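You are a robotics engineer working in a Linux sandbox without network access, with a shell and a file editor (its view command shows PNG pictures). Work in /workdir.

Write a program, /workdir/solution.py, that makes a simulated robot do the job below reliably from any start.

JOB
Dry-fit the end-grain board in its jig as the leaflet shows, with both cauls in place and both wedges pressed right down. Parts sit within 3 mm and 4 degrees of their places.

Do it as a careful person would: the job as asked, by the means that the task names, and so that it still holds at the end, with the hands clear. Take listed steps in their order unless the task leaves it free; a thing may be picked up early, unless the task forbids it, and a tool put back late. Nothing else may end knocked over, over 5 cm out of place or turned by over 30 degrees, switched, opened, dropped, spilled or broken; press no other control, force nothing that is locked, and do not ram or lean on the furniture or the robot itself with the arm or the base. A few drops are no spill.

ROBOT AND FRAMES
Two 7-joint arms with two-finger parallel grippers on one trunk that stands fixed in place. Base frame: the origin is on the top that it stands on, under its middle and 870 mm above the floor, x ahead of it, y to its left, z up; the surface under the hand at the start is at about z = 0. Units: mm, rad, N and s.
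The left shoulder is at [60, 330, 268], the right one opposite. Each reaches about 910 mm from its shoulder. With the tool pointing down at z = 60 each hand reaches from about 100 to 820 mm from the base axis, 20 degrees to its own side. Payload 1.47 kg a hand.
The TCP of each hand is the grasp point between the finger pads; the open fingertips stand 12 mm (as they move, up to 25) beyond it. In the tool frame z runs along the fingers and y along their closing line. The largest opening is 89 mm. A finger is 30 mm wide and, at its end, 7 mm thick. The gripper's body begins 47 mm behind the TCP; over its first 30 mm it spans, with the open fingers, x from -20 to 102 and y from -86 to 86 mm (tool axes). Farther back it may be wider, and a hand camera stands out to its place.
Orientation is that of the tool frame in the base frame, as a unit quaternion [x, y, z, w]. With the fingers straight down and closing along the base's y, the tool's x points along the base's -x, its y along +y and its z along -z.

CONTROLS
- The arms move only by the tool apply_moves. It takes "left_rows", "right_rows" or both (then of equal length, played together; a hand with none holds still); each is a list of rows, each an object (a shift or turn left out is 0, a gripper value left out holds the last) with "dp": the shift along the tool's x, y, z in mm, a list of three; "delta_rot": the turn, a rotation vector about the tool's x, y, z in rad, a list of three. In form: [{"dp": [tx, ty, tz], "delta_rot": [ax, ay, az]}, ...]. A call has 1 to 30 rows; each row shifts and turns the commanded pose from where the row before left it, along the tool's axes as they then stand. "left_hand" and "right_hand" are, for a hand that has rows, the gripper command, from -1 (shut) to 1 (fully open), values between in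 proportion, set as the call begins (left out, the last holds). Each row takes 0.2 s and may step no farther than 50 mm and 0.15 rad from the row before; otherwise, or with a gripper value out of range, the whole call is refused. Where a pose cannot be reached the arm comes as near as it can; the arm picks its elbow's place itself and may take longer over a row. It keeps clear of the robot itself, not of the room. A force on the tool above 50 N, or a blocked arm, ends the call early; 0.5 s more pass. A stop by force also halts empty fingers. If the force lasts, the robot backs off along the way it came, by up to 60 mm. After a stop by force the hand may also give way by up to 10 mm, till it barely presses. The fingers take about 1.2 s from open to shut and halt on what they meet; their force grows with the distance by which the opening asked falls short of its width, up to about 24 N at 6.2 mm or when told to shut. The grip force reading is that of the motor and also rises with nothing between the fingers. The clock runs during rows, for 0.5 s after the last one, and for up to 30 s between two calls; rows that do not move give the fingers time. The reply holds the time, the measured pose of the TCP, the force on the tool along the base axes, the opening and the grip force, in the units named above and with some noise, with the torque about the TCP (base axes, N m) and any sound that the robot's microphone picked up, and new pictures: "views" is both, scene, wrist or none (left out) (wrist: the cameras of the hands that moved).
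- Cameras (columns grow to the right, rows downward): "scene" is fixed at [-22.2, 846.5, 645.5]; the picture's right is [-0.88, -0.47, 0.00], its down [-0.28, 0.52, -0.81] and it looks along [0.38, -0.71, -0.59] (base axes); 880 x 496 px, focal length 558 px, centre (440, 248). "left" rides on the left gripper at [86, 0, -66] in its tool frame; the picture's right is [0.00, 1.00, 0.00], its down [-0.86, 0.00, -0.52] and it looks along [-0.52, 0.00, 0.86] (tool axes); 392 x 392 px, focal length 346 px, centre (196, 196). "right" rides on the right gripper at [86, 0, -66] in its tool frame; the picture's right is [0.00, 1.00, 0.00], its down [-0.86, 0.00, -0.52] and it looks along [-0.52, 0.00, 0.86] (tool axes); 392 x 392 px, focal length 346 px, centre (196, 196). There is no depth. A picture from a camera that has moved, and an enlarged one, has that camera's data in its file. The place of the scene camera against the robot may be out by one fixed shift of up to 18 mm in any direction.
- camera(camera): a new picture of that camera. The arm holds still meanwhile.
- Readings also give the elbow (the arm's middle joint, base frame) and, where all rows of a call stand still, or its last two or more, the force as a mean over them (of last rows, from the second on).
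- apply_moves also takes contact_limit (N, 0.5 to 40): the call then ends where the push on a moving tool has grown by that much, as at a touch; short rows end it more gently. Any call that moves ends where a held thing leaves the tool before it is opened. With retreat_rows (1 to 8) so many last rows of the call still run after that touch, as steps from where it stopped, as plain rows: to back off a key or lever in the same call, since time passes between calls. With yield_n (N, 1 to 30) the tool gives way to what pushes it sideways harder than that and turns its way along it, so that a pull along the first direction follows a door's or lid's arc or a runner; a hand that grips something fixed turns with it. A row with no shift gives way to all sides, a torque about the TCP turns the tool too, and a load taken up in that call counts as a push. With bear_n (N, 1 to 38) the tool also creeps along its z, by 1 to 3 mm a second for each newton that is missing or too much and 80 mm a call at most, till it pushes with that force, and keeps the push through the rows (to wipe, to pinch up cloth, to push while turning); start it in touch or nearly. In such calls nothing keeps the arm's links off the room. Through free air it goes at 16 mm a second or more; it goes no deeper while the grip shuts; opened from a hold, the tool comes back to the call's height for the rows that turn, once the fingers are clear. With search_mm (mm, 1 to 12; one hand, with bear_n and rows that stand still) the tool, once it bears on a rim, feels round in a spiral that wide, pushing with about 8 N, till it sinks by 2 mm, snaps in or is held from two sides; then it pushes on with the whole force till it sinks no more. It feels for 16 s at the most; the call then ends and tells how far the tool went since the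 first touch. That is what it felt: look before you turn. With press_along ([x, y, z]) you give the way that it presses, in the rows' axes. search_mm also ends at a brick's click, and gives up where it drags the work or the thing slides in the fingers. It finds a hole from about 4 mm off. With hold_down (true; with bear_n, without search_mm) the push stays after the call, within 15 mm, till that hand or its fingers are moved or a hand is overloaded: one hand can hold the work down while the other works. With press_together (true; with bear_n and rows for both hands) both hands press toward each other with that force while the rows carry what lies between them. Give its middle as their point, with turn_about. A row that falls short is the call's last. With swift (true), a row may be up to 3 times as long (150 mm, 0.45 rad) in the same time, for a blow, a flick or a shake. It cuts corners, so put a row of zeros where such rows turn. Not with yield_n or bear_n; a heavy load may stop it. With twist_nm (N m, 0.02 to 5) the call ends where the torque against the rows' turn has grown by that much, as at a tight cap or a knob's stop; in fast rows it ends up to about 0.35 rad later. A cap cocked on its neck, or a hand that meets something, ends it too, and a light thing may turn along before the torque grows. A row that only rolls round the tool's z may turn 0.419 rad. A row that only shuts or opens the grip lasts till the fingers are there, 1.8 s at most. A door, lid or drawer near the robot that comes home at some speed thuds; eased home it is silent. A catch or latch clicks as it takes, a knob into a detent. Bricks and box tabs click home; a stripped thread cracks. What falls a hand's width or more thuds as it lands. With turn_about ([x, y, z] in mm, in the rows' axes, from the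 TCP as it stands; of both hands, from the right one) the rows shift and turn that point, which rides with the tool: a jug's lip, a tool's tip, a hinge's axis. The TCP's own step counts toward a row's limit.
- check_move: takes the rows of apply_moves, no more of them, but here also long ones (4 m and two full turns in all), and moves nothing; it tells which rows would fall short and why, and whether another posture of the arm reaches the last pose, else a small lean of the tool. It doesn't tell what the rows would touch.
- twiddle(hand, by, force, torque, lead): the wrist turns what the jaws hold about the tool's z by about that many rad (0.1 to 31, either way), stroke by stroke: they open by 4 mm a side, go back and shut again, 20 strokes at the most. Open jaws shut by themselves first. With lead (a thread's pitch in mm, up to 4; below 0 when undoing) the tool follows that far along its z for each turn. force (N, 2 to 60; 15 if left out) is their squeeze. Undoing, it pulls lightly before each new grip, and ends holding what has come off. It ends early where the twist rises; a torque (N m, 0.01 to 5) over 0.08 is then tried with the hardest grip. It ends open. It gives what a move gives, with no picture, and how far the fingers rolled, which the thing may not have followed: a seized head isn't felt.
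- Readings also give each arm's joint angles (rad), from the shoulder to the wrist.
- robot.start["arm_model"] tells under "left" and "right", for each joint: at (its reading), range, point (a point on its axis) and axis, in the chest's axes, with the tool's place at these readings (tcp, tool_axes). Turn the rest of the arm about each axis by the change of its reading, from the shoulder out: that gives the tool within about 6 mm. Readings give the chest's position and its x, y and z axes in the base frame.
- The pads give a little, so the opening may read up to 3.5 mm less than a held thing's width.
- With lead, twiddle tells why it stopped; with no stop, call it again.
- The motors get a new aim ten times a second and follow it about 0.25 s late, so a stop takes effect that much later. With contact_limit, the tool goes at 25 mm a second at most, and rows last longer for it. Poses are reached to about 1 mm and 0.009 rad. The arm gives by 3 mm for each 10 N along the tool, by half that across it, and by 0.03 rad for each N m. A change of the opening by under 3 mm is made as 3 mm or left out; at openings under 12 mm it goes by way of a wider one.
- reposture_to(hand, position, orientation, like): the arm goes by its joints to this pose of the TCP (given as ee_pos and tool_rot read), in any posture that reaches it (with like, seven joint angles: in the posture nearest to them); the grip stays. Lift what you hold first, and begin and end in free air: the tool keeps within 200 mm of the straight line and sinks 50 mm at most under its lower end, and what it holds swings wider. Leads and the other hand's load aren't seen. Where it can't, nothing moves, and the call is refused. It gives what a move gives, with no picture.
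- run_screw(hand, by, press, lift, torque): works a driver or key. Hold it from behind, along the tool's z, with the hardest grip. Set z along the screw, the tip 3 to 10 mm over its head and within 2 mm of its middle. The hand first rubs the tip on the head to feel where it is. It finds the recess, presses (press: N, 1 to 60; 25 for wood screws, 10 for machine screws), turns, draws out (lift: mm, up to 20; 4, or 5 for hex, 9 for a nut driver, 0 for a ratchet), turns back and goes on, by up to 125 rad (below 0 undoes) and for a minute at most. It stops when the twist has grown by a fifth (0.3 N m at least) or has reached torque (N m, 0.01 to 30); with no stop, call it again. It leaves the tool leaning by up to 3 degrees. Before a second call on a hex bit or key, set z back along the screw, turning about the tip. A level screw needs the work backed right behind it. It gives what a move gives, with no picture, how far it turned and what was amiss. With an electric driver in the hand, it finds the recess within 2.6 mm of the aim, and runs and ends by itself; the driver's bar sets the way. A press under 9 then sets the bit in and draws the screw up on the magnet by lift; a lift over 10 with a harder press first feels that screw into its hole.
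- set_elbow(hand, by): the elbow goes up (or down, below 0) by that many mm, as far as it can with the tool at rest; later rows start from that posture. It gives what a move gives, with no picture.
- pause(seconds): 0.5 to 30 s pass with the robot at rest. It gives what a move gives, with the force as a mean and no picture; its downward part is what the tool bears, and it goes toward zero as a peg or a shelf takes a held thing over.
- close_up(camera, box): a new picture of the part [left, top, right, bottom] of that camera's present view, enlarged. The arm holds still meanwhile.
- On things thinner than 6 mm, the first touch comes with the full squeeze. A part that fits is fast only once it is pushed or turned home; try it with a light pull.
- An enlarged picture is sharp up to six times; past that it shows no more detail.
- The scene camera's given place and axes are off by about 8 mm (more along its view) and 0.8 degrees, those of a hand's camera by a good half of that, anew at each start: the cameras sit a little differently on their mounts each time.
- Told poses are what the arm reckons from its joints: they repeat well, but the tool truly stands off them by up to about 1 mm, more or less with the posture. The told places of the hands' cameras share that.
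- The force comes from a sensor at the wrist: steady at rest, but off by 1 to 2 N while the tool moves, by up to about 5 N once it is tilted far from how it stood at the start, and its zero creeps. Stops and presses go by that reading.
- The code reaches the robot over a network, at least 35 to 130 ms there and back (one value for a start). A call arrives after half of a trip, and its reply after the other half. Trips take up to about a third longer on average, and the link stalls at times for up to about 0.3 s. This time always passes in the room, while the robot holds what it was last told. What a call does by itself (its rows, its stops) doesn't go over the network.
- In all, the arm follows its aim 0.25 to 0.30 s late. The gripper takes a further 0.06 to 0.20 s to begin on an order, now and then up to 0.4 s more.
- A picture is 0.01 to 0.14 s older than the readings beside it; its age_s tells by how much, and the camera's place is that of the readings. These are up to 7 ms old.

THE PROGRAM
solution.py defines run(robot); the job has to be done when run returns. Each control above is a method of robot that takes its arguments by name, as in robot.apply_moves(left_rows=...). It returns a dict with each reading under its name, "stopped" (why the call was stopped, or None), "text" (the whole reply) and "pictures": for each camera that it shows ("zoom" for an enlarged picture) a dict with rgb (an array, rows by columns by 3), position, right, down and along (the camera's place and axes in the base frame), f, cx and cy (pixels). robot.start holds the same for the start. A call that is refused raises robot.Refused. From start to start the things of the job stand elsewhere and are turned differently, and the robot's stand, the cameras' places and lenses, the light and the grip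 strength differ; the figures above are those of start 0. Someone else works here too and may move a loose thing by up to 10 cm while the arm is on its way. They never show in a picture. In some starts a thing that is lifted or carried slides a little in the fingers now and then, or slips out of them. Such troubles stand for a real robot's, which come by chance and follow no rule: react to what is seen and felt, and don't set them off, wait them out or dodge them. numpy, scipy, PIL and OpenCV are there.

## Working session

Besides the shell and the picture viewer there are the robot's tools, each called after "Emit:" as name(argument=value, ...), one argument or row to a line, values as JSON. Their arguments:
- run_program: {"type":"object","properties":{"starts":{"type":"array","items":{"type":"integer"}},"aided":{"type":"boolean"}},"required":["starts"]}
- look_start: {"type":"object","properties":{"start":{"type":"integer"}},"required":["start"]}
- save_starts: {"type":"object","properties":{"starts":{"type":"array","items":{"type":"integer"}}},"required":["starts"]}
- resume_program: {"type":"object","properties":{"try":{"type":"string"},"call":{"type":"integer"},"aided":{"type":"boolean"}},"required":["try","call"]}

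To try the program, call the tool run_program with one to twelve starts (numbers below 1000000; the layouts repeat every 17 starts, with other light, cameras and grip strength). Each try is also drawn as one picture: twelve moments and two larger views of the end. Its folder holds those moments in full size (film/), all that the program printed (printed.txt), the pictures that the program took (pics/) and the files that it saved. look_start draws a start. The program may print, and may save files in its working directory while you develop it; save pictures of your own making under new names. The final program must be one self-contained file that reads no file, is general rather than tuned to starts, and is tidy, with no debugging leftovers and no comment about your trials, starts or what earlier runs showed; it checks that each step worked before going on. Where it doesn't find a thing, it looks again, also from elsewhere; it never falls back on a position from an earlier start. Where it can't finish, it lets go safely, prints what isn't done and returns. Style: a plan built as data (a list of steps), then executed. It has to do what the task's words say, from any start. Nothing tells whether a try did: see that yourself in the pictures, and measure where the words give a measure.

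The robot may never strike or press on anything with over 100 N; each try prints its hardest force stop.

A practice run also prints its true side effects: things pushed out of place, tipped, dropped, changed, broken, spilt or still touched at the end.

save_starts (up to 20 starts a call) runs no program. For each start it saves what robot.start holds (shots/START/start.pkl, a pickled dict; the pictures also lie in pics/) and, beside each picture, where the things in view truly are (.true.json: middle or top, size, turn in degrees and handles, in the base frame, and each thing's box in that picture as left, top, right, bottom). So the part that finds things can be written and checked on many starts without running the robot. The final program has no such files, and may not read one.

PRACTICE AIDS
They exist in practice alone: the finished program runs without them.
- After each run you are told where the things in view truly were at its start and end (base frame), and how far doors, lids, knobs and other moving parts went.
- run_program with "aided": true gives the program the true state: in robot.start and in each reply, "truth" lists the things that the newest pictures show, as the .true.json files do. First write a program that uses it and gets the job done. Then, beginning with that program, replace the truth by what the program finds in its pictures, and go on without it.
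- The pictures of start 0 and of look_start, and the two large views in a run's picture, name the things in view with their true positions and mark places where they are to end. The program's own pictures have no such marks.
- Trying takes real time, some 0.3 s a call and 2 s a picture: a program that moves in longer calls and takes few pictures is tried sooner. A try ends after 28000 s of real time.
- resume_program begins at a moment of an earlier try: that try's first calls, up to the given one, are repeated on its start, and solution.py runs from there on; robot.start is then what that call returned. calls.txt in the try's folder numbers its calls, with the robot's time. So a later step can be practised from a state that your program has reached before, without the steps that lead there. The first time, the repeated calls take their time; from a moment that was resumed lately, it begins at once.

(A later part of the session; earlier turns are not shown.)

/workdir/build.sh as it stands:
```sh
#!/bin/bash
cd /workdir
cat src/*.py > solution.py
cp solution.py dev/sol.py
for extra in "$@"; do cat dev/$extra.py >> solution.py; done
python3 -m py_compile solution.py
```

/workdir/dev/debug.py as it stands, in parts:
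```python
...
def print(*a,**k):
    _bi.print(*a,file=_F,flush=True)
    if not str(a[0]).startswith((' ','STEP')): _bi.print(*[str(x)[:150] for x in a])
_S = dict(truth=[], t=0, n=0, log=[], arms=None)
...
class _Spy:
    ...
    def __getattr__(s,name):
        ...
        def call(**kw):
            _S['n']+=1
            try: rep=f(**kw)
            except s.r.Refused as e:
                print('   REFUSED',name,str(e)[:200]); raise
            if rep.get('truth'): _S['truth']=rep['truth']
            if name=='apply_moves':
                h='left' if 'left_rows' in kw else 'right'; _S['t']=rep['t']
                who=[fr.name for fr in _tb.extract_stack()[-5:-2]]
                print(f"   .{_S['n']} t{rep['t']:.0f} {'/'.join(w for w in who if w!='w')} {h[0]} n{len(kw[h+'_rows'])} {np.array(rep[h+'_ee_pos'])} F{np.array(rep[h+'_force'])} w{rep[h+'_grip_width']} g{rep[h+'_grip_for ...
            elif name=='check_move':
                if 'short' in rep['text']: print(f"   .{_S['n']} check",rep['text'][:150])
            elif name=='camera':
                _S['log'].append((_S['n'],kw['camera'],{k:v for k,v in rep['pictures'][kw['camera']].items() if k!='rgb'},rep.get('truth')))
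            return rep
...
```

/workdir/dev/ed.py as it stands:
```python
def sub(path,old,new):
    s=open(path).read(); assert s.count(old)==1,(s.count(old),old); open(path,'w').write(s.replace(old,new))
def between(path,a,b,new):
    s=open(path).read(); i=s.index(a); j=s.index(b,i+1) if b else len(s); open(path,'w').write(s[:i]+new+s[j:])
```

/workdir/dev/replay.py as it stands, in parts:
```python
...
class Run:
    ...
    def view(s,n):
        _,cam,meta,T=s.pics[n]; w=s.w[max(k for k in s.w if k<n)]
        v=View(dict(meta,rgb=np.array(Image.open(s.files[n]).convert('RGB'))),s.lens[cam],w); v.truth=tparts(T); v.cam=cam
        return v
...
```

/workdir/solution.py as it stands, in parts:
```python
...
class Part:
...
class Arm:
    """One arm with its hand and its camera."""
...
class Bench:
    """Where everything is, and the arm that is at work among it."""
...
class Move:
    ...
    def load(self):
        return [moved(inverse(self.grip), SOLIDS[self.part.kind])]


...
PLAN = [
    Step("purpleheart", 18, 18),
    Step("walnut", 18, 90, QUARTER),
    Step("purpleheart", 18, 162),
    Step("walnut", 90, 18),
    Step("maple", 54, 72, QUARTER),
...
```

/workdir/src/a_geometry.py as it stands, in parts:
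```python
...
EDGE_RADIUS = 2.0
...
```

Emit:
run_program(
  starts=[0,1,3,4],
  aided=true,
)

```text
start 0: the program ran to its end; ended at 548 s after 367 calls; force stops 0; side effects: none; picture: runs/010_start0/film.png
truly, at the start (base frame, mm): purpleheart end-grain block middle [427.0, 372.0, 23.0], turned 92.0 degrees; walnut end-grain block middle [428.0, 468.0, 23.0], turned 111.0 degrees; purpleheart end-grain block middle [270.0, -117.0, 23.0], turned -49.0 degrees; walnut end-grain block middle [346.0, 430.0, 23.0], turned -97.0 degrees; maple end-grain block middle [279.0, 457.0, 23.0], turned -97.0 degrees; cherry end-grain block middle [266.0, 355.0, 23.0], turned -97.0 degrees; padauk end-grain block middle [212.0, 483.0, 23.0], turned -97.0 degrees; maple end-grain block middle [189.0, 413.0, 23.0], turned -154.0 degrees; walnut end-grain block middle [398.0, 283.0, 23.0], turned -97.0 degrees; purpleheart end-grain block middle [256.0, 270.0, 23.0], turned -97.0 degrees; walnut end-grain block middle [329.0, 291.0, 23.0], turned -97.0 degrees; taped caul middle [370.0, -255.0, 22.0], turned -90.0 degrees; clamping wedge middle [296.0, -215.0, 32.0], turned 1.0 degrees; taped caul middle [426.0, -279.0, 22.0], turned -90.0 degrees; clamping wedge middle [317.0, -341.0, 32.0], turned 124.0 degrees; leaflet middle [572.0, 100.0, 133.0], turned -90.0 degrees
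truly, at the end (base frame, mm): purpleheart end-grain block middle [399.0, -4.0, 34.0], turned 0.0 degrees; walnut end-grain block middle [428.0, 468.0, 23.0], turned 111.0 degrees; purpleheart end-grain block middle [255.0, 140.0, 34.0], turned 0.0 degrees; walnut end-grain block middle [399.0, 68.0, 34.0], turned 90.0 degrees; maple end-grain block middle [363.0, 86.0, 34.0], turned 90.0 degrees; cherry end-grain block middle [309.0, 104.0, 34.0], turned -180.0 degrees; padauk end-grain block middle [327.0, 68.0, 34.0], turned 90.0 degrees; cherry end-grain block middle [345.0, 32.0, 34.0], turned 180.0 degrees; maple end-grain block middle [291.0, 50.0, 34.0], turned 90.0 degrees; walnut end-grain block middle [327.0, 140.0, 34.0], turned 0.0 degrees; purpleheart end-grain block middle [399.0, 140.0, 34.0], turned -90.0 degrees; walnut end-grain block middle [327.0, -4.0, 34.0], turned 0.0 degrees; purpleheart end-grain block middle [247.0, -348.0, 23.0], turned 136.0 degrees; taped caul middle [370.0, -255.0, 22.0], turned -90.0 degrees; clamping wedge middle [296.0, -215.0, 32.0], turned 1.0 degrees; taped caul middle [426.0, -279.0, 22.0], turned -90.0 degrees
stopped in row 5 (left hand): the held thing left the tool; the commanded pose is now the measured one
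something is in the way of the walnut
no move for Step(kind='walnut', down=162, across=90, yaw=1.5707963267948966)
END t 547.7 calls 367

start 1: the program ran to its end; ended at 486 s after 352 calls; force stops 0; side effects: none; picture: runs/010_start1/film.png
truly, at the start (base frame, mm): purpleheart end-grain block middle [180.0, 74.0, 23.0], turned 25.0 degrees; walnut end-grain block middle [440.0, 335.0, 23.0], turned 15.0 degrees; purpleheart end-grain block middle [179.0, -266.0, 23.0], turned -166.0 degrees; walnut end-grain block middle [350.0, 275.0, 23.0], turned -90.0 degrees; maple end-grain block middle [280.0, 293.0, 23.0], turned -90.0 degrees; cherry end-grain block middle [280.0, 190.0, 23.0], turned -90.0 degrees; padauk end-grain block middle [433.0, 258.0, 23.0], turned -45.0 degrees; cherry end-grain block middle [207.0, -395.0, 23.0], turned -127.0 degrees; maple end-grain block middle [211.0, 150.0, 23.0], turned 121.0 degrees; walnut end-grain block middle [397.0, 189.0, 23.0], turned 1.0 degrees; purpleheart end-grain block middle [280.0, 105.0, 23.0], turned -90.0 degrees; walnut end-grain block middle [193.0, 261.0, 23.0], turned -139.0 degrees; purpleheart end-grain block middle [211.0, -468.0, 23.0], turned -87.0 degrees; taped caul middle [368.0, -394.0, 22.0], turned -87.0 degrees; clamping wedge middle [308.0, -301.0, 32.0], turned -114.0 degrees; taped caul middle [423.0, -391.0, 22.0], turned -87.0 degrees
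truly, at the end (base frame, mm): purpleheart end-grain block middle [399.0, -155.0, 34.0], turned 0.0 degrees; walnut end-grain block middle [327.0, -10.0, 34.0], turned 0.0 degrees; purpleheart end-grain block middle [179.0, -266.0, 23.0], turned -166.0 degrees; walnut end-grain block middle [399.0, -82.0, 34.0], turned -90.0 degrees; maple end-grain block middle [291.0, -100.0, 34.0], turned -90.0 degrees; cherry end-grain block middle [309.0, -46.0, 34.0], turned 0.0 degrees; padauk end-grain block middle [327.0, -82.0, 34.0], turned 180.0 degrees; cherry end-grain block middle [345.0, -118.0, 34.0], turned 180.0 degrees; maple end-grain block middle [363.0, -64.0, 34.0], turned 90.0 degrees; walnut end-grain block middle [327.0, -154.0, 34.0], turned 0.0 degrees; purpleheart end-grain block middle [399.0, -10.0, 34.0], turned -90.0 degrees; walnut end-grain block middle [193.0, 261.0, 23.0], turned -139.0 degrees; purpleheart end-grain block middle [211.0, -468.0, 23.0], turned -87.0 degrees; taped caul middle [368.0, -394.0, 22.0], turned -87.0 degrees; clamping wedge middle [308.0, -301.0, 32.0], turned -114.0 degrees; taped caul middle [423.0, -391.0, 22.0], turned -87.0 degrees
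no move for Step(kind='purpleheart', down=162, across=18, yaw=0.0)
END t 485.5 calls 352

start 3: the program ran to its end; ended at 474 s after 360 calls; force stops 0; side effects: none; picture: runs/010_start3/film.png
truly, at the start (base frame, mm): purpleheart end-grain block middle [185.0, 105.0, 23.0], turned 48.0 degrees; walnut end-grain block middle [442.0, 341.0, 23.0], turned 29.0 degrees; purpleheart end-grain block middle [224.0, -279.0, 23.0], turned 31.0 degrees; walnut end-grain block middle [422.0, 258.0, 23.0], turned 7.0 degrees; maple end-grain block middle [310.0, 271.0, 23.0], turned 155.0 degrees; cherry end-grain block middle [280.0, 190.0, 23.0], turned -90.0 degrees; padauk end-grain block middle [210.0, 247.0, 23.0], turned 127.0 degrees; cherry end-grain block middle [191.0, -419.0, 23.0], turned 129.0 degrees; maple end-grain block middle [203.0, 168.0, 23.0], turned 8.0 degrees; walnut end-grain block middle [420.0, 135.0, 23.0], turned -90.0 degrees; purpleheart end-grain block middle [280.0, 105.0, 23.0], turned -90.0 degrees; walnut end-grain block middle [350.0, 135.0, 23.0], turned -90.0 degrees; purpleheart end-grain block middle [416.0, -267.0, 23.0], turned 40.0 degrees; taped caul middle [363.0, -395.0, 22.0], turned -88.0 degrees; clamping wedge middle [302.0, -277.0, 32.0], turned -5.0 degrees; taped caul middle [417.0, -392.0, 22.0], turned -88.0 degrees
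truly, at the end (base frame, mm): purpleheart end-grain block middle [185.0, 105.0, 23.0], turned 48.0 degrees; walnut end-grain block middle [327.0, -154.0, 34.0], turned 0.0 degrees; purpleheart end-grain block middle [399.0, -158.0, 34.0], turned -90.0 degrees; walnut end-grain block middle [422.0, 258.0, 23.0], turned 7.0 degrees; maple end-grain block middle [363.0, -64.0, 34.0], turned 90.0 degrees; cherry end-grain block middle [309.0, -46.0, 34.0], turned 0.0 degrees; padauk end-grain block middle [327.0, -82.0, 34.0], turned 90.0 degrees; cherry end-grain block middle [345.0, -118.0, 34.0], turned 180.0 degrees; maple end-grain block middle [291.0, -100.0, 34.0], turned 90.0 degrees; walnut end-grain block middle [327.0, -10.0, 34.0], turned 0.0 degrees; purpleheart end-grain block middle [399.0, -10.0, 34.0], turned 180.0 degrees; walnut end-grain block middle [399.0, -82.0, 34.0], turned -90.0 degrees; purpleheart end-grain block middle [416.0, -267.0, 23.0], turned 40.0 degrees; taped caul middle [363.0, -395.0, 22.0], turned -88.0 degrees; clamping wedge middle [302.0, -277.0, 32.0], turned -5.0 degrees; taped caul middle [417.0, -392.0, 22.0], turned -88.0 degrees
no move for Step(kind='purpleheart', down=162, across=18, yaw=0.0)
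END t 473.6 calls 360

start 4: the program ran to its end; ended at 332 s after 217 calls; force stops 0; side effects: none; picture: runs/010_start4/film.png
truly, at the start (base frame, mm): purpleheart end-grain block middle [180.0, 185.0, 23.0], turned -135.0 degrees; walnut end-grain block middle [437.0, 392.0, 23.0], turned 115.0 degrees; purpleheart end-grain block middle [291.0, -226.0, 23.0], turned 36.0 degrees; walnut end-grain block middle [341.0, 366.0, 23.0], turned -93.0 degrees; maple end-grain block middle [272.0, 387.0, 23.0], turned -93.0 degrees; cherry end-grain block middle [267.0, 284.0, 23.0], turned -93.0 degrees; padauk end-grain block middle [195.0, 388.0, 23.0], turned 67.0 degrees; cherry end-grain block middle [177.0, -269.0, 23.0], turned 166.0 degrees; maple end-grain block middle [176.0, 276.0, 23.0], turned 163.0 degrees; walnut end-grain block middle [405.0, 223.0, 23.0], turned -93.0 degrees; purpleheart end-grain block middle [265.0, 212.0, 23.0], turned -118.0 degrees; walnut end-grain block middle [335.0, 226.0, 23.0], turned -93.0 degrees; purpleheart end-grain block middle [232.0, -406.0, 23.0], turned 73.0 degrees; taped caul middle [370.0, -355.0, 22.0], turned -90.0 degrees; clamping wedge middle [254.0, -296.0, 32.0], turned 9.0 degrees; taped caul middle [425.0, -355.0, 22.0], turned -90.0 degrees
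truly, at the end (base frame, mm): purpleheart end-grain block middle [399.0, -104.0, 34.0], turned -90.0 degrees; walnut end-grain block middle [437.0, 392.0, 23.0], turned 115.0 degrees; purpleheart end-grain block middle [291.0, -226.0, 23.0], turned 36.0 degrees; walnut end-grain block middle [341.0, 366.0, 23.0], turned -93.0 degrees; maple end-grain block middle [363.0, -14.0, 34.0], turned 90.0 degrees; cherry end-grain block middle [309.0, 4.0, 34.0], turned 0.0 degrees; padauk end-grain block middle [315.0, -38.0, 34.0], turned -95.0 degrees; cherry end-grain block middle [177.0, -269.0, 23.0], turned 166.0 degrees; maple end-grain block middle [176.0, 276.0, 23.0], turned 163.0 degrees; walnut end-grain block middle [327.0, 40.0, 34.0], turned 0.0 degrees; purpleheart end-grain block middle [399.0, 40.0, 34.0], turned 180.0 degrees; walnut end-grain block middle [399.0, -32.0, 34.0], turned -90.0 degrees; purpleheart end-grain block middle [232.0, -406.0, 23.0], turned 73.0 degrees; taped caul middle [370.0, -355.0, 22.0], turned -90.0 degrees; clamping wedge middle [254.0, -296.0, 32.0], turned 9.0 degrees; taped caul middle [425.0, -355.0, 22.0], turned -90.0 degrees
something is in the way of the padauk
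no move for Step(kind='padauk', down=90, across=90, yaw=0.0)
END t 331.7 calls 217
```

```bash
cd /workdir; awk '/STEP 9/,/STEP 10/' runs/010_start3/trace.txt | cut -c1-150 | tail -n +9 | grep -v "travel/go"; echo; awk '/STEP 6/,/something/' runs/010_start4/trace.txt | cut -c1-170 | head -14; echo;  awk '/STEP 11/,/something/' runs/010_start0/trace.txt | cut -c1-170 | head -14; grep -B3 -A8 "left the tool" runs/010_start0/trace.txt | cut -c1-150 | head -14
```

```text
  plan cpu 0.9 left waln [442.7 340.5  23. ] y29.3 t0 s0.82 grip [-49.2   0.   30.3] w36/44 pick [29.3 17.2 -0. ] put [ 327.7 -154.4   34. ] [-0.1 17.
  @298 take: waln [442.5 341.   23. ] y28.9 t0 s0.94 | true [442.0, 341.0, 23.0] y29.0 t0 err [0.5 0.  0. ]
   .299 t433 do_step/take/go l n2 [399.4 317.2  83.5] F[-0.3  0.2 -0.6] w44.1 g0.0 j7 1.618  
   .300 t434 do_step/take/set_fingers l n1 [399.4 317.2  83.5] F[-0.3  0.2 -0.7] w44.1 g0.1 j7 1.618  
   .301 t436 do_step/take/feel l n8 [399.7 316.9  52.8] F[-0.1  0.3 -0.5] w44.1 g0.1 j7 1.682  
   .302 t437 do_step/take/set_fingers l n1 [399.7 317.   52.9] F[ 0.   0.5 -0.2] w35.9 g28.6 j7 1.682  
   .303 t442 put_block/carry/go l n19 [ 268.6 -174.   108.9] F[-0.5  0.5 -1.4] w35.9 g27.7 j7 1.344  
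  @304 carry: waln [ 317.9 -174.1   79.8] y-0.0 t1 s0.99 | true [318.0, -174.0, 79.0] y0.0 t0 err [-0.1 -0.1  0.8]
  jig [417.6   6.8  20. ]
   .305 t444 put_block/lower/go l n2 [ 270.7 -174.6  110.1] F[-0.2  0.4 -1.1] w35.9 g28.5 j7 1.326  
   .306 t447 put_block/lower/feel l n17 [ 271.4 -174.8   63.8] F[-0.4  0.7  0.1] w35.9 g27.8 j7 1.321 row 16 (left hand): TOUCH 
   .307 t450 do_step/put_block/feel l n10 [ 278.6 -173.3   64.7] F[-2.7  0.1 -1. ] w35.9 g27.5 j7 1.311  
   .308 t452 put_block/let_go/set_fingers l n1 [ 280.2 -172.9   64.9] F[-0.3  0.4 -0.8] w41.3 g0.0 j7 1.307  
   .309 t453 put_block/let_go/go l n3 [ 280.1 -173.4   88.8] F[-0.1  0.7 -0.8] w41.3 g0.0 j7 1.311  
   .312 t457 settle_block/push/set_fingers l n1 [ 327.1 -211.5   67.6] F[-0.2  0.4 -0.5] w88.5 g0.1 j7 -0.497  
   .313 t458 settle_block/push/feel l n4 [ 327.4 -212.4   53.5] F[-0.4  0.3 -0.8] w88.5 g0.0 j7 -0.504  
   .314 t462 settle_block/push/feel l n12 [ 327.6 -186.7   53.8] F[-0.6 -2.7 -1.1] w88.5 g0.1 j7 -0.517  
   .315 t463 settle_block/push/go l n2 [ 327.3 -188.5   53.4] F[-0.5  0.5 -0.5] w88.5 g0.0 j7 -0.515  
  @319 inspect: waln [ 327.3 -153.8   34. ] y-0.0 t0 s0.96 | true [327.0, -154.0, 34.0] y0.0 t0 err [0.3 0.2 0. ]
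  jig [417.2   7.8  20. ]
STEP 10 purpleheart call 319 t465

STEP 6 padauk call 195 t299
  plan cpu 0.0 left pada [193.  386.9  23. ] y67.4 t0 s0.85 grip [ 7.2  0.  21.3] w36/56 pick [ 67.4 -17.2  -0. ] put [326.7 -32.7  34. ] [-89.7 -17.2  -0. ]
   .197 t304 take/travel/go l n22 [193.9 392.8  99.1] F[-0.1  0.  -0.3] w88.8 g0.0 j7 1.333  
  @198 take: pada [195.  387.1  23. ] y67.2 t0 s0.98 | true [195.0, 388.0, 23.0] y67.0 t0 err [-0.  -0.9  0. ]
   .199 t306 do_step/take/go l n2 [196.9 393.7  74.2] F[-0.2 -0.3 -0.4] w55.7 g0.0 j7 1.307  
   .200 t306 do_step/take/set_fingers l n1 [197.  393.6  74.3] F[-0.1 -0.2 -0.5] w55.7 g0.1 j7 1.307  
   .201 t309 do_step/take/feel l n8 [198.9 393.7  44.5] F[-0.2 -0.1 -0.5] w55.7 g0.0 j7 1.323  
   .202 t310 do_step/take/set_fingers l n1 [198.9 393.9  44.5] F[-0.3 -0.2 -0.2] w36.0 g28.3 j7 1.323  
   .203 t315 put_block/carry/go l n23 [306.7 -48.4  99.8] F[-0.3  0.4 -0.3] w36.0 g28.3 j7 0.25  
  @204 carry: pada [306.9 -40.8  77.8] y-89.7 t0 s0.85 | true [307.0, -41.0, 78.0] y-90.0 t0 err [-0.1  0.2 -0.2]
  jig [417.1  57.2  20. ]
   .205 t316 put_block/lower/go l n2 [305.4 -48.8  99.5] F[-0.3  0.6 -0.6] w36.0 g27.9 j7 0.251  
   .206 t318 put_block/lower/feel l n16 [308.9 -48.   80.4] F[ 0.1  0.7 -0.3] w36.0 g27.6 j7 0.279  
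something is in the way of the padauk

STEP 11 walnut call 359 t542
   .360 check left hand would fall short: row 6, 7, 8 (row 6: the arm would meet the other arm; short by 14.0 mm and 0.017 rad; no clear posture reaches the last po
   .361 check left hand would fall short: row 7, 8, 9 (row 7: the arm would meet the other arm; short by 57.0 mm and 0.349 rad; no clear posture reaches the last po
   .362 check left hand would fall short: row 9, 10, 11 (row 9: the arm would meet the other arm; short by 78.0 mm and 0.593 rad; no clear posture reaches the last 
   .363 check left hand would fall short: row 7, 8, 9 (row 7: the arm would meet the other arm; short by 26.0 mm and 0.017 rad; no clear posture reaches the last po
   .364 check left hand would fall short: row 7, 8, 9 (row 7: the arm would meet the other arm; short by 119.0 mm and 0.628 rad; no clear posture reaches the last p
   .365 check left hand would fall short: row 9, 10, 11 (row 9: the arm would meet the other arm; short by 57.0 mm and 0.367 rad; no clear posture reaches the last 
   .366 check left hand would fall short: row 7, 8, 9 (row 7: the arm would meet the other arm; short by 74.0 mm and 0.07 rad; no clear posture reaches the last pos
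  plan cpu 1.1 None
no move for Step(kind='walnut', down=162, across=90, yaw=1.5707963267948966)
   .367 t548 run/travel/go r n17 [ 333.2 -499.5  300.8] F[-0.3  0.4  0.1] w88.9 g0.1 j7 -0.562  
END t 547.7 calls 367
   .251 t385 do_step/take/set_fingers l n1 [196.3 416.2  74.8] F[-1.   0.8  1. ] w56.2 g0.0 j7 -0.166  
   .252 t387 do_step/take/feel l n8 [194.8 416.5  43.8] F[-0.7  1.   1.1] w56.2 g0.0 j7 -0.157  
   .253 t388 do_step/take/set_fingers l n1 [195.3 416.8  43.8] F[-0.5  0.9  1. ] w35.9 g24.1 j7 -0.164  
   .254 t390 put_block/carry/go l n15 [225.6 350.4 101.6] F[-0.7  0.8  1.1] w0.0 g16.1 j7 0.136 row 5 (left hand): the held thing left the tool 
stopped in row 5 (left hand): the held thing left the tool; the commanded pose is now the measured one
   .256 t392 views_of/travel/go l n5 [291.1 398.6 195.7] F[-0.2  0.5  0.2] w88.9 g0.1 j7 0.101  
   .259 t394 views_of/travel/go l n10 [300.9 320.  195.8] F[-0.6  0.6  0.7] w88.9 g0.0 j7 -0.506  
   .262 t400 views_of/travel/go l n21 [211.9 372.1 211.2] F[-0.3  0.3  0.7] w88.9 g0.1 j7 1.665  
  @263 scan [225.6 350.4 101.6] 290 cpu 1.2
      waln [329.  291.9  23. ] y83.1 t0 s0.98 | true [329.0, 291.0, 23.0] y-97.0 t0 err [0.  0.9 0. ]
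      mapl [189.9 413.7  23. ] y20.1 t0 s0.87 | true [190.0, 414.0, 23.0] y-160.0 t0 err [-0.1 -0.3  0. ]
  plan cpu 0.0 left mapl [189.9 413.7  23. ] y20.1 t0 s0.87 grip [ 7.2  0.  21.3] w36/56 pick [ 20.1 -17.2  -0. ] put [290.4  49.9  34. ] [-89.8 -17.2
   .265 t405 take/travel/go l n16 [196.  415.8  99.2] F[-0.7  0.7  0.9] w88.9 g0.0 j7 0.056  
```

```bash
cd /workdir && grep -A12 "^something" runs/010_start4/trace.txt | cut -c1-220; grep "^20[4-8] " runs/010_start4/calls.txt; echo; grep -B8 -A3 "^something" runs/010_start0/trace.txt | cut -c1-200; echo; awk '/STEP 2 /,/STEP 3/' runs/010_start3/trace.txt | cut -c1-150 | tail -n +9 | grep -v "travel/go"
```

```text
something is in the way of the padauk
   .208 t319 views_of/travel/go l n2 [308.7 -47.7  93.4] F[-0.2  0.5 -0.5] w36.0 g28.0 j7 0.276  
   .209 t321 views_of/travel/go l n8 [295.8 -70.4 211.5] F[-0.3  0.1 -0.6] w88.8 g0.1 j7 -0.262  
   .212 t324 views_of/travel/go l n10 [300.9 -37.9 213.4] F[-0.5 -1.  -0.8] w88.8 g0.1 j7 0.913  
   .215 t327 views_of/travel/go l n11 [334.5 -45.9 211.6] F[-0.7 -0.3 -0.3] w88.8 g0.1 j7 1.894  
  @216 scan [308.9 -48.   80.4] 290 cpu 0.8
      purp [ 290.8 -227.3   23. ] y35.5 t0 s0.98 | true [291.0, -226.0, 23.0] y36.0 t0 err [-0.2 -1.3  0. ]
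      pada [314.7 -37.8  34. ] y84.7 t0 s0.86 | true [315.0, -38.0, 34.0] y-95.0 t0 err [-0.3  0.2  0. ]
  plan cpu 0.2 None
no move for Step(kind='padauk', down=90, across=90, yaw=0.0)
   .217 t332 run/travel/go l n15 [329.2 499.8 302.4] F[-0.4  0.  -0.3] w88.8 g0.0 j7 0.754  
END t 331.7 calls 217
204 315.3 s camera
205 316.4 s apply_moves
206 318.1 s apply_moves
207 318.1 s check_move
208 319.1 s apply_moves

   .293 t444 do_step/take/set_fingers l n1 [328.4 292.4  81.3] F[-0.4  0.7  0.5] w56.2 g0.0 j7 -1.335  
   .294 t446 do_step/take/feel l n8 [328.4 292.   51. ] F[-0.2  0.3  0.6] w56.2 g0.1 j7 -1.339  
   .295 t448 do_step/take/set_fingers l n1 [328.6 292.   51.1] F[-0.3  0.4  0.6] w35.9 g23.5 j7 -1.339  
   .296 t452 put_block/carry/go l n16 [320.2 -22.9 110.5] F[-0.2  0.4 -0.1] w35.9 g23.3 j7 0.941  
  @297 carry: waln [320.6 -22.9  82.6] y-179.9 t0 s0.97 | true [320.0, -24.0, 83.0] y0.0 t1 err [ 0.6  1.1 -0.4]
  jig [415.8 158.8  20. ]
   .298 t453 put_block/lower/go l n2 [317.9 -23.1 110.7] F[-0.3  0.5 -0.3] w35.9 g23.1 j7 0.949  
   .299 t456 put_block/lower/feel l n17 [318.2 -23.1  72. ] F[-0.3  1.   1.7] w35.9 g23.7 j7 0.979 row 10 (left hand): TOUCH 
something is in the way of the walnut
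   .301 t457 views_of/travel/go l n2 [318.  -22.9  91.7] F[-0.5  0.4 -0.5] w35.9 g23.2 j7 0.962  
   .302 t461 views_of/travel/go l n17 [308.5 -46.1 211.4] F[-0.5  0.6  0.6] w88.9 g0.1 j7 -1.271  
   .305 t464 views_of/travel/go l n10 [310.1 -12.3 213.1] F[0.  0.4 0.2] w88.9 g0.0 j7 -0.223  

  @100 take: purp [ 224.8 -277.8   23. ] y30.4 t0 s0.92 | true [224.0, -279.0, 23.0] y31.0 t0 err [0.8 1.2 0. ]
   .101 t158 do_step/take/go r n2 [ 231.3 -274.4   74.8] F[ 0.   0.3 -0.1] w56.2 g0.0 j7 -0.126  
   .102 t159 do_step/take/set_fingers r n1 [ 231.4 -274.3   74.9] F[-0.1  0.4 -0.2] w56.2 g0.0 j7 -0.126  
   .103 t161 do_step/take/feel r n8 [ 231.  -274.4   43.4] F[-0.1  0.5 -0.2] w56.2 g0.1 j7 -0.12  
   .104 t162 do_step/take/set_fingers r n1 [ 231.4 -274.3   43.6] F[-0.2  0.6  0.3] w35.9 g27.5 j7 -0.12  
   .105 t167 put_block/carry/go r n19 [ 381.3 -167.5   99.8] F[-0.1  0.5 -0.4] w35.9 g27.7 j7 1.461  
  @106 carry: purp [ 381.1 -159.4   78.2] y-90.2 t0 s0.83 | true [380.0, -159.0, 79.0] y-89.0 t0 err [ 1.1 -0.4 -0.8]
  jig [417.2   8.9  19.9]
   .107 t168 put_block/lower/go r n2 [ 379.9 -167.3   99.8] F[ 0.   0.5 -0.5] w35.9 g28.0 j7 1.478  
   .108 t172 put_block/lower/feel r n16 [ 379.8 -167.6   55.4] F[0.1 0.3 0.4] w35.9 g28.3 j7 1.34 row 15 (right hand): TOUCH 
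   .109 t174 do_step/put_block/feel r n11 [ 379.5 -162.1   55.7] F[ 0.  -1.  -0.8] w35.9 g28.1 j7 1.372 row 9 (right hand): TOUCH 
   .110 t175 put_block/let_go/set_fingers r n1 [ 379.5 -162.1   55.7] F[-0.2  0.2 -0.3] w41.0 g0.1 j7 1.372  
   .111 t176 put_block/let_go/go r n3 [ 379.4 -162.    80. ] F[ 0.1  0.3 -0.4] w41.0 g0.2 j7 1.44  
   .115 t182 settle_block/push/set_fingers r n1 [ 341.8 -152.2   79.5] F[ 0.1  0.4 -0.2] w15.6 g0.0 j7 0.506  
   .116 t183 settle_block/push/feel r n4 [ 342.4 -153.5   65.6] F[ 0.   0.6 -0.1] w15.6 g0.0 j7 0.513  
   .117 t186 settle_block/push/feel r n11 [ 367.8 -153.1   66.3] F[-5.4  0.5  2.1] w15.6 g0.2 j7 0.499  
   .118 t187 settle_block/push/go r n2 [ 366.2 -152.8   66.4] F[ 0.   0.3 -0.4] w15.6 g0.0 j7 0.501  
  @122 inspect: purp [ 401.1 -153.4   33.9] y-90.0 t0 s0.99 | true [399.0, -154.0, 34.0] y-90.0 t0 err [ 2.1  0.6 -0.1]
  jig [418.    8.6  19.9]
STEP 3 walnut call 122 t189
```

```bash
cd /workdir && export OMP_NUM_THREADS=1 OPENBLAS_NUM_THREADS=1; python3 - <<'E'
import pickle
log,st=pickle.load(open('runs/010_start3/log.pkl','rb'))
print({k:v['step'] for k,v in st.items()})
print([(n,[t['centre'][1] for t in T if 'purple' in t['name'] and abs(t['centre'][1]+155)<8]) for n,c,m,T in log if n>120])
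E
awk '/STEP 7 /,/STEP 8/' runs/010_start3/trace.txt | cut -c1-130 | tail -n 16
cat > dev/resume.sh <<'E'
#!/bin/bash
# resume.sh RUN STEP [LASTSTEP] -> builds solution.py that continues RUN at the beginning of STEP; prints the call number
cd /workdir; ./build.sh debug
python3 - "$@" <<'P'
import sys,pickle
run,step=sys.argv[1],int(sys.argv[2]); last=int(sys.argv[3]) if len(sys.argv)>3 else 99
log,st=pickle.load(open(f'runs/{run}/log.pkl','rb')); n=min(k for k,v in st.items() if v['step']==step)
open('solution.py','a').write(f"\n_R=_pk.loads({pickle.dumps(st[n])!r}); _S['n']={n}; _LAST={last}\n"+open('dev/resume.py').read())
print('resume',run,'call',n)
P
E
chmod +x dev/resume.sh
cat > dev/resume.py <<'E'
_arm_init=Arm.__init__
def _init(s,robot,name):
    robot.start.setdefault('arm_model',{'left':{'point':[[60,330,0]]},'right':{'point':[[60,-330,0]]}})
    if name+'_ee_pos' not in robot.start: robot.start.update({k:v for k,v in robot.pause(seconds=0.5).items() if k!='pictures'})
    robot.start.setdefault('pictures',{}).setdefault(name,dict(position=[0,0,0],right=[1,0,0],down=[0,1,0],along=[0,0,1]))
    _arm_init(s,robot,name)
Arm.__init__=_init
def _survey(b):
    for a,(n,j,L) in zip(b.arms,_R['arms']):
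        a.jig=j; a.lens.__dict__.update(L)
        if n==_R['arm']: b.arm=a
    b.loose=[Part(*p) for p in _R['loose']]; b.fitted={PLAN[i]:p for i,p in _R['fitted']}
Bench.survey=_survey
_do=do_step
def do_step(b,s):
    return _do(b,s) if _R['step']<=PLAN.index(s)<=_LAST else True
E
PYTHONPATH=dev python3 - <<'E'
from ed import *
sub('dev/debug.py',"""            elif name=='check_move':""","""                _tx=[l for l in rep['text'].split('\\n') if not l.startswith(('t:','left_','right_','chest','head','left joints allow','right joints allow','stopped'))]
                if _tx: print('     TEXT',_tx)
            elif name=='check_move':""")
E
dev/resume.sh 010_start4 6 6
```

```text
{41: 0, 66: 1, 90: 2, 122: 3, 148: 4, 173: 5, 198: 6, 223: 7, 259: 8, 288: 9, 319: 10}
[(122, [-154.0]), (126, [-154.0]), (132, [-154.0]), (148, [-154.0]), (151, [-154.0]), (157, [-154.0]), (173, [-154.0]), (176, [-154.0]), (182, [-154.0]), (198, [-154.0]), (201, [-154.0]), (207, [-154.0]), (223, [-154.0]), (227, [-154.0]), (233, [-154.0]), (249, [-159.0]), (259, [-158.0]), (266, [-158.0]), (272, [-158.0]), (288, [-158.0]), (298, [-158.0]), (304, [-158.0]), (319, [-158.0])]
   .244 t371 settle_block/push/feel r n11 [ 347.  -166.9   63.8] F[-0.1  1.1  0.3] w51.9 g0.0 j7 -1.061 row 3 (right hand): TOUCH 
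   .245 t372 settle_block/push/go r n2 [ 347.7 -168.9   63.9] F[-0.7  1.7  2.2] w51.9 g0.2 j7 -1.068  
   .247 t373 inspect/travel/go r n2 [ 346.7 -169.8   89. ] F[-0.1  0.9 -0.6] w51.5 g0.1 j7 -1.075  
   .248 t375 inspect/travel/go r n4 [ 346.4 -116.3  118.9] F[-0.1  0.6 -0.5] w88.9 g0.0 j7 -0.963  
  @249 inspect: cher [ 346.1 -127.1   33.9] y-179.8 t0 s0.96 | true [345.0, -129.0, 34.0] y-179.0 t0 err [ 1.1  1.9 -0.1]
  jig [417.7   9.5  19.9]
   .251 t376 push/travel/go r n4 [ 346.2 -165.3   76.8] F[-0.2  0.7 -0.3] w51.5 g0.0 j7 -1.059  
   .252 t377 settle_block/push/set_fingers r n1 [ 346.2 -165.1   77. ] F[-0.2  0.7 -0.2] w51.5 g0.0 j7 -1.058  
   .253 t378 settle_block/push/feel r n4 [ 346.4 -163.6   63.9] F[-0.3  0.9 -0.1] w51.5 g0.0 j7 -1.059  
   .254 t381 settle_block/push/feel r n10 [ 346.  -150.1   64. ] F[-0.3 -0.5  0. ] w51.5 g0.0 j7 -1.012 row 10 (right hand): TOUCH
   .255 t382 settle_block/push/go r n2 [ 346.4 -153.8   63.8] F[-0.2  0.6 -0.2] w51.5 g0.0 j7 -1.025  
   .257 t383 inspect/travel/go r n2 [ 346.1 -153.4   89.6] F[-0.1  0.8 -0.2] w51.5 g0.0 j7 -1.031  
   .258 t385 inspect/travel/go r n4 [ 346.  -115.9  118.7] F[-0.1  0.6 -0.3] w88.9 g0.0 j7 -0.962  
  @259 inspect: cher [ 346.1 -116.1   33.9] y179.9 t0 s0.97 | true [344.0, -118.0, 34.0] y-180.0 t0 err [ 2.1  1.9 -0.1]
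  jig [417.8   9.4  19.9]
STEP 8 maple call 259 t385
resume 010_start4 call 195
```

Emit:
resume_program(
  try="010_start4",
  call=195,
  aided=true,
)

```text
start 4: the program ran to its end; ended at 367 s after 46 calls; force stops 0; side effects: none; picture: runs/011_start4/film.png
truly, at the start (base frame, mm): purpleheart end-grain block middle [180.0, 185.0, 23.0], turned -135.0 degrees; walnut end-grain block middle [437.0, 392.0, 23.0], turned 115.0 degrees; purpleheart end-grain block middle [291.0, -226.0, 23.0], turned 36.0 degrees; walnut end-grain block middle [341.0, 366.0, 23.0], turned -93.0 degrees; maple end-grain block middle [272.0, 387.0, 23.0], turned -93.0 degrees; cherry end-grain block middle [267.0, 284.0, 23.0], turned -93.0 degrees; padauk end-grain block middle [195.0, 388.0, 23.0], turned 67.0 degrees; cherry end-grain block middle [177.0, -269.0, 23.0], turned 166.0 degrees; maple end-grain block middle [176.0, 276.0, 23.0], turned 163.0 degrees; walnut end-grain block middle [405.0, 223.0, 23.0], turned -93.0 degrees; purpleheart end-grain block middle [265.0, 212.0, 23.0], turned -118.0 degrees; walnut end-grain block middle [335.0, 226.0, 23.0], turned -93.0 degrees; purpleheart end-grain block middle [232.0, -406.0, 23.0], turned 73.0 degrees; taped caul middle [370.0, -355.0, 22.0], turned -90.0 degrees; clamping wedge middle [254.0, -296.0, 32.0], turned 9.0 degrees; taped caul middle [425.0, -355.0, 22.0], turned -90.0 degrees
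truly, at the end (base frame, mm): purpleheart end-grain block middle [399.0, -104.0, 34.0], turned -90.0 degrees; walnut end-grain block middle [437.0, 392.0, 23.0], turned 115.0 degrees; purpleheart end-grain block middle [291.0, -226.0, 23.0], turned 36.0 degrees; walnut end-grain block middle [341.0, 366.0, 23.0], turned -93.0 degrees; maple end-grain block middle [363.0, -14.0, 34.0], turned 90.0 degrees; cherry end-grain block middle [309.0, 4.0, 34.0], turned 0.0 degrees; padauk end-grain block middle [326.0, -32.0, 34.0], turned -90.0 degrees; cherry end-grain block middle [177.0, -269.0, 23.0], turned 166.0 degrees; maple end-grain block middle [176.0, 276.0, 23.0], turned 163.0 degrees; walnut end-grain block middle [327.0, 40.0, 34.0], turned 0.0 degrees; purpleheart end-grain block middle [399.0, 40.0, 34.0], turned 180.0 degrees; walnut end-grain block middle [399.0, -32.0, 34.0], turned -90.0 degrees; purpleheart end-grain block middle [232.0, -406.0, 23.0], turned 73.0 degrees; taped caul middle [370.0, -355.0, 22.0], turned -90.0 degrees; clamping wedge middle [254.0, -296.0, 32.0], turned 9.0 degrees; taped caul middle [425.0, -355.0, 22.0], turned -90.0 degrees
something is in the way of the padauk
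END t 366.8 calls 241
```

```bash
cd /workdir
grep -B9 -A1 "^something" runs/011_start4/trace.txt | cut -c1-420; grep TEXT runs/011_start4/trace.txt | cut -c1-200 | sort | uniq -c | head -5; awk '/STEP 7 /,/STEP 8/' runs/010_start3/trace.txt | cut -c1-140 | grep -A11 carry:
```

```text
   .200 t306 do_step/take/set_fingers l n1 [197.8 393.9  73.9] F[-0.3 -0.2 -0.4] w55.9 g0.1 j7 1.316  
   .201 t308 do_step/take/feel l n7 [197.5 393.9  44.3] F[-0.4 -0.3 -0.4] w55.7 g0.1 j7 1.309  
   .202 t310 do_step/take/set_fingers l n1 [197.6 394.   44.3] F[ 0.  -0.2 -0.2] w36.0 g27.7 j7 1.309  
   .203 t315 put_block/carry/go l n23 [306.4 -49.1 100.5] F[-0.1  0.7 -0.7] w36.0 g27.9 j7 0.208  
  @204 carry: pada [306.  -42.1  78.8] y-89.7 t0 s0.92 | true [307.0, -42.0, 79.0] y-90.0 t0 err [-1.  -0.1 -0.2]
  jig [417.2  57.   20. ]
   .205 t316 put_block/lower/go l n2 [306.5 -47.9 101.4] F[-0.1  0.6 -0.5] w36.0 g27.7 j7 0.206  
   .206 t318 put_block/lower/feel l n17 [308.9 -47.5  68.4] F[-0.1  0.8 -0.4] w36.0 g28.0 j7 0.291  
     TEXT ['left hand out of reach, approached as far as the arm can: row 8 (row 8: joint 1 at its end (1 is at the shoulder); short by 6.0 mm and 0.017 rad)']
something is in the way of the padauk
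   .208 t320 views_of/travel/go l n2 [308.4 -47.3  93.4] F[ 0.   0.7 -0.5] w36.0 g27.5 j7 0.284  
      1      TEXT ['left hand out of reach, approached as far as the arm can: row 8 (row 8: joint 1 at its end (1 is at the shoulder); short by 6.0 mm and 0.017 rad)']
  @233 carry: cher [ 337.8 -137.3   76.9] y179.9 t0 s0.67 | true [337.0, -138.0, 78.0] y-180.0 t0 err [ 0.8  0.7 -1.1]
  jig [418.2   9.5  19.9]
   .234 t354 put_block/lower/go r n2 [ 345.5 -137.7   99.3] F[-0.3  1.  -0.7] w35.9 g27.5 j7 0.401  
   .235 t358 put_block/lower/feel r n16 [ 345.4 -136.5   55.7] F[0.  0.8 0.3] w35.9 g27.8 j7 0.384 row 16 (right hand): TOUCH 
   .236 t360 do_step/put_block/feel r n11 [ 353.8 -137.3   56. ] F[-3.   1.5 -0.1] w35.9 g27.2 j7 0.389  
   .237 t362 put_block/let_go/set_fingers r n1 [ 355.3 -137.8   56. ] F[-0.1  0.9 -0.4] w41.0 g0.0 j7 0.387  
   .238 t363 put_block/let_go/go r n4 [ 355.1 -137.1   80.2] F[-0.2  1.  -0.3] w41.0 g0.1 j7 0.393  
   .240 t364 push/travel/go r n2 [ 354.9 -138.1   93.5] F[ 0.   0.7 -0.3] w41.0 g0.1 j7 0.394  
   .241 t368 push/travel/go r n14 [ 345.6 -172.7   77.5] F[ 0.   0.7 -0.3] w51.5 g0.1 j7 -1.087  
   .242 t368 settle_block/push/set_fingers r n1 [ 345.7 -172.7   77.8] F[ 0.   0.7 -0.4] w51.5 g0.0 j7 -1.086  
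   .243 t370 settle_block/push/feel r n4 [ 347.4 -173.5   63.7] F[0.2 0.5 0.9] w51.9 g0.2 j7 -1.084  
   .244 t371 settle_block/push/feel r n11 [ 347.  -166.9   63.8] F[-0.1  1.1  0.3] w51.9 g0.0 j7 -1.061 row 3 (right hand): TOUCH 
```

```bash
cd /workdir && python3 - <<'E'
import pickle,numpy as np,glob
np.set_printoptions(suppress=True,linewidth=200,precision=2)
for s in range(17):
    st=pickle.load(open(f'shots/{s}/start.pkl','rb')); print(s,np.array(st['left_joint angles']),np.array(st['right_joint angles']))
st,log,j=pickle.load(open('runs/008_start4/log.pkl','rb'))
for h,p,q,e in j[:16]: print(h[0],np.round(p),np.array(q),np.round(e))
E
PYTHONPATH=dev python3 - <<'E'
from ed import *
sub('dev/debug.py',""" j7 {rep[h+'_joint angles'][6]}\"""",""" j{np.array(rep[h+'_joint angles'])}\"""")
E
dev/resume.sh 010_start4 6 6
```

```text
0 [-0.76 -0.62  0.43  2.2   0.24  1.52  2.72] [ 0.52  0.17  0.2   1.75 -0.04  1.22 -2.42]
1 [ 0.71 -0.15 -0.21  2.03 -0.03  1.26 -2.63] [ 1.04 -0.45 -0.38  2.12 -0.17  1.45 -2.43]
2 [ 1.39 -0.85 -0.78  2.22 -0.56  1.6  -2.35] [ 0.79 -0.26 -0.12  2.05 -0.03  1.35 -2.47]
3 [ 0.66 -0.38 -0.27  2.15 -0.1   1.35 -2.72] [ 1.38 -0.59 -0.81  2.14 -0.41  1.45 -2.42]
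4 [ 1.2  -0.66 -0.51  2.19 -0.3   1.55 -2.35] [ 0.52  0.    0.07  1.9   0.    1.24 -2.55]
5 [ 0.68 -0.25 -0.25  2.24 -0.07  1.15 -2.68] [ 1.45 -0.35 -0.91  2.15 -0.29  1.22 -2.46]
6 [ 1.37 -0.51 -0.82  2.18 -0.38  1.34 -2.44] [ 0.81 -0.27 -0.15  2.11 -0.04  1.3  -2.47]
7 [ 1.31 -0.75 -0.71  2.12 -0.46  1.64 -2.43] [ 0.67 -0.13  0.06  1.94  0.01  1.32 -2.42]
8 [ 0.31  0.04  0.2   1.69 -0.01  1.42 -2.63] [ 1.   -0.83 -0.55  2.22 -0.4   1.67 -2.58]
9 [-0.74 -0.69  0.45  2.32  0.28  1.46  2.73] [ 0.46  0.14  0.24  1.66 -0.04  1.35 -2.44]
10 [ 1.44 -0.69 -0.85  2.2  -0.5   1.46 -2.37] [ 0.11  0.11  0.39  1.85 -0.04  1.19 -2.63]
11 [ 1.35 -0.84 -0.91  2.22 -0.63  1.53 -2.48] [ 0.63 -0.16  0.07  1.95  0.01  1.35 -2.44]
12 [-0.7  -0.36  0.34  2.19  0.12  1.29  2.72] [ 0.47  0.1   0.19  1.56 -0.02  1.48 -2.48]
13 [ 0.98 -0.84 -0.55  2.22 -0.4   1.67 -2.58] [ 0.49  0.07  0.15  1.6  -0.01  1.47 -2.5 ]
14 [ 0.76 -0.29 -0.12  2.06 -0.04  1.38 -2.48] [ 1.25 -0.92 -0.67  2.23 -0.53  1.7  -2.42]
15 [ 1.08 -0.56 -0.43  2.17 -0.22  1.49 -2.41] [ 0.63 -0.11 -0.13  2.11 -0.02  1.14 -2.63]
16 [ 0.61 -0.68 -0.34  2.25 -0.21  1.54 -2.79] [ 1.04  0.07 -0.43  1.88  0.03  1.2  -2.54]
l [330. 430. 300.] [ 0.07 -0.71 -0.31  2.41 -0.2   1.42 -0.13] [-91. 358. 523.]
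r [ 330. -430.  300.] [-0.4  -0.67  0.04  2.42  0.02  1.39 -0.38] [ -68. -273.  531.]
l [304. 210. 392.] [ 0.2  -1.06  0.23  2.46  0.06  1.3   0.36] [-169.  364.  455.]
l [310. 131. 362.] [ 0.79 -0.64 -0.16  2.25  0.07  1.41 -0.93] [-28. 430. 534.]
l [310.  41. 400.] [ 0.88 -0.62 -0.18  2.26  0.33  1.15 -0.94] [-14. 434. 537.]
l [228. -95. 290.] [ 1.21 -0.06 -0.06  1.93  0.1   1.3  -1.85] [ 76. 297. 564.]
l [323. -82. 302.] [ 0.89 -0.14  0.22  2.05 -0.29  1.03  1.06] [ 58. 314. 565.]
l [318. -30. 218.] [ 0.76 -0.02  0.22  2.08 -0.07  1.16  2.41] [ 85. 290. 562.]
l [232. -60. 118.] [ 0.84  0.02  0.31  2.36 -0.01  0.76  1.16] [ 86. 277. 560.]
l [180. 185. 102.] [ 1.19 -1.05 -0.44  3.13 -0.44  1.06 -1.17] [ -4. 552. 456.]
l [437. 392. 103.] [ 0.77 -0.14 -0.94  2.53 -0.18  0.7  -1.16] [ 82. 367. 563.]
l [272. 387. 103.] [-0.13 -0.77 -0.17  3.05 -0.15  0.87  1.36] [-106.  317.  515.]
l [267. 284. 103.] [ 0.71 -0.93 -0.61  3.04 -0.58  1.01 -0.98] [-79. 489. 478.]
l [210. 395. 101.] [ 0.04 -0.75 -0.52  2.96 -0.33  1.2   0.28] [-106.  363.  513.]
l [331. 428. 300.] [ 0.28 -0.75 -0.44  2.4  -0.3   1.45 -0.02] [-92. 396. 515.]
r [ 304. -370.  391.] [-0.36 -1.15  0.04  2.51  0.18  1.36 -0.34] [-169. -243.  437.]
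resume 010_start4 call 195
```

Emit:
resume_program(
  try="010_start4",
  call=195,
  aided=true,
)

```text
start 4: the program ran to its end; ended at 364 s after 45 calls; force stops 0; side effects: none; picture: runs/012_start4/film.png
truly, at the start (base frame, mm): purpleheart end-grain block middle [180.0, 185.0, 23.0], turned -135.0 degrees; walnut end-grain block middle [437.0, 392.0, 23.0], turned 115.0 degrees; purpleheart end-grain block middle [291.0, -226.0, 23.0], turned 36.0 degrees; walnut end-grain block middle [341.0, 366.0, 23.0], turned -93.0 degrees; maple end-grain block middle [272.0, 387.0, 23.0], turned -93.0 degrees; cherry end-grain block middle [267.0, 284.0, 23.0], turned -93.0 degrees; padauk end-grain block middle [195.0, 388.0, 23.0], turned 67.0 degrees; cherry end-grain block middle [177.0, -269.0, 23.0], turned 166.0 degrees; maple end-grain block middle [176.0, 276.0, 23.0], turned 163.0 degrees; walnut end-grain block middle [405.0, 223.0, 23.0], turned -93.0 degrees; purpleheart end-grain block middle [265.0, 212.0, 23.0], turned -118.0 degrees; walnut end-grain block middle [335.0, 226.0, 23.0], turned -93.0 degrees; purpleheart end-grain block middle [232.0, -406.0, 23.0], turned 73.0 degrees; taped caul middle [370.0, -355.0, 22.0], turned -90.0 degrees; clamping wedge middle [254.0, -296.0, 32.0], turned 9.0 degrees; taped caul middle [425.0, -355.0, 22.0], turned -90.0 degrees
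truly, at the end (base frame, mm): purpleheart end-grain block middle [399.0, -104.0, 34.0], turned -90.0 degrees; walnut end-grain block middle [437.0, 392.0, 23.0], turned 115.0 degrees; purpleheart end-grain block middle [291.0, -226.0, 23.0], turned 36.0 degrees; walnut end-grain block middle [341.0, 366.0, 23.0], turned -93.0 degrees; maple end-grain block middle [363.0, -14.0, 34.0], turned 90.0 degrees; cherry end-grain block middle [309.0, 4.0, 34.0], turned 0.0 degrees; padauk end-grain block middle [327.0, -32.0, 34.0], turned -90.0 degrees; cherry end-grain block middle [177.0, -269.0, 23.0], turned 166.0 degrees; maple end-grain block middle [176.0, 276.0, 23.0], turned 163.0 degrees; walnut end-grain block middle [327.0, 40.0, 34.0], turned 0.0 degrees; purpleheart end-grain block middle [399.0, 40.0, 34.0], turned 180.0 degrees; walnut end-grain block middle [399.0, -32.0, 34.0], turned -90.0 degrees; purpleheart end-grain block middle [232.0, -406.0, 23.0], turned 73.0 degrees; taped caul middle [370.0, -355.0, 22.0], turned -90.0 degrees; clamping wedge middle [254.0, -296.0, 32.0], turned 9.0 degrees; taped caul middle [425.0, -355.0, 22.0], turned -90.0 degrees
something is in the way of the padauk
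END t 363.9 calls 240
```

```bash
cd /workdir && grep '^   \.' runs/012_start4/trace.txt | sed 's/F\[[^]]*\]//' | cut -c1-150 | head -16
```

```text
   .197 t304 take/travel/go l n22 [193.4 392.6  99.3]  w88.8 g0.0 j[ 0.3 -1.5 -1.1  3.  -0.8  1.6  1.3]  
   .199 t306 do_step/take/go l n2 [197.4 393.9  74.4]  w55.7 g0.1 j[ 0.3 -1.4 -1.2  3.  -0.9  1.5  1.3]  
   .200 t306 do_step/take/set_fingers l n1 [197.5 393.9  74.6]  w55.7 g0.0 j[ 0.3 -1.4 -1.2  3.  -0.9  1.5  1.3]  
   .201 t309 do_step/take/feel l n8 [198.  394.3  44. ]  w55.7 g0.0 j[ 0.3 -1.3 -1.4  3.  -1.1  1.4  1.3]  
   .202 t310 do_step/take/set_fingers l n1 [198.1 394.3  44.1]  w36.0 g27.9 j[ 0.3 -1.3 -1.4  3.  -1.1  1.4  1.3]  
   .203 t315 put_block/carry/go l n23 [304.8 -49.3 100.1]  w36.0 g28.1 j[ 3.1 -1.1 -1.6  1.9 -1.1  1.6  0.2]  
   .205 t316 put_block/lower/go l n2 [309.  -47.3 101.2]  w36.0 g28.0 j[ 3.1 -1.1 -1.6  1.9 -1.1  1.7  0.2]  
   .206 t317 put_block/lower/feel l n17 [309.  -47.3 101.2]  w36.0 g27.7 j[ 3.1 -1.1 -1.6  1.9 -1.1  1.7  0.2]  
   .208 t320 views_of/travel/go l n8 [295.4 -68.9 211.9]  w88.8 g0.0 j[ 2.8 -1.3 -1.2  2.1 -1.1  1.5 -0.3]  
   .211 t322 views_of/travel/go l n10 [301.8 -38.  213.2]  w88.8 g0.1 j[ 2.4 -1.2 -1.2  2.4 -1.3  1.3  0.9]  
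   .214 t325 views_of/travel/go l n10 [334.  -44.3 211.9]  w88.8 g0.2 j[ 2.7 -0.8 -1.3  2.1 -1.   1.4  1.8]  
   .217 t331 take/travel/go l n15 [307.6 -62.9 119.7]  w88.8 g0.0 j[ 1.8  0.4 -0.9  1.9  0.2  1.2 -0.7]  
   .219 t332 do_step/take/go l n2 [307.6 -63.1  94.1]  w49.9 g0.1 j[ 1.8  0.5 -0.8  2.   0.2  1.1 -0.7]  
   .220 t333 do_step/take/set_fingers l n1 [307.5 -63.1  94.2]  w49.9 g0.0 j[ 1.8  0.5 -0.8  2.   0.2  1.1 -0.7]  
   .221 t335 do_step/take/feel l n7 [307.1 -62.7  63.8]  w49.9 g0.0 j[ 1.8  0.6 -0.8  2.   0.3  1.  -0.7]  
   .222 t336 do_step/take/set_fingers l n1 [307.1 -62.7  63.7]  w36.0 g28.1 j[ 1.8  0.6 -0.8  2.   0.3  1.  -0.7]  
```

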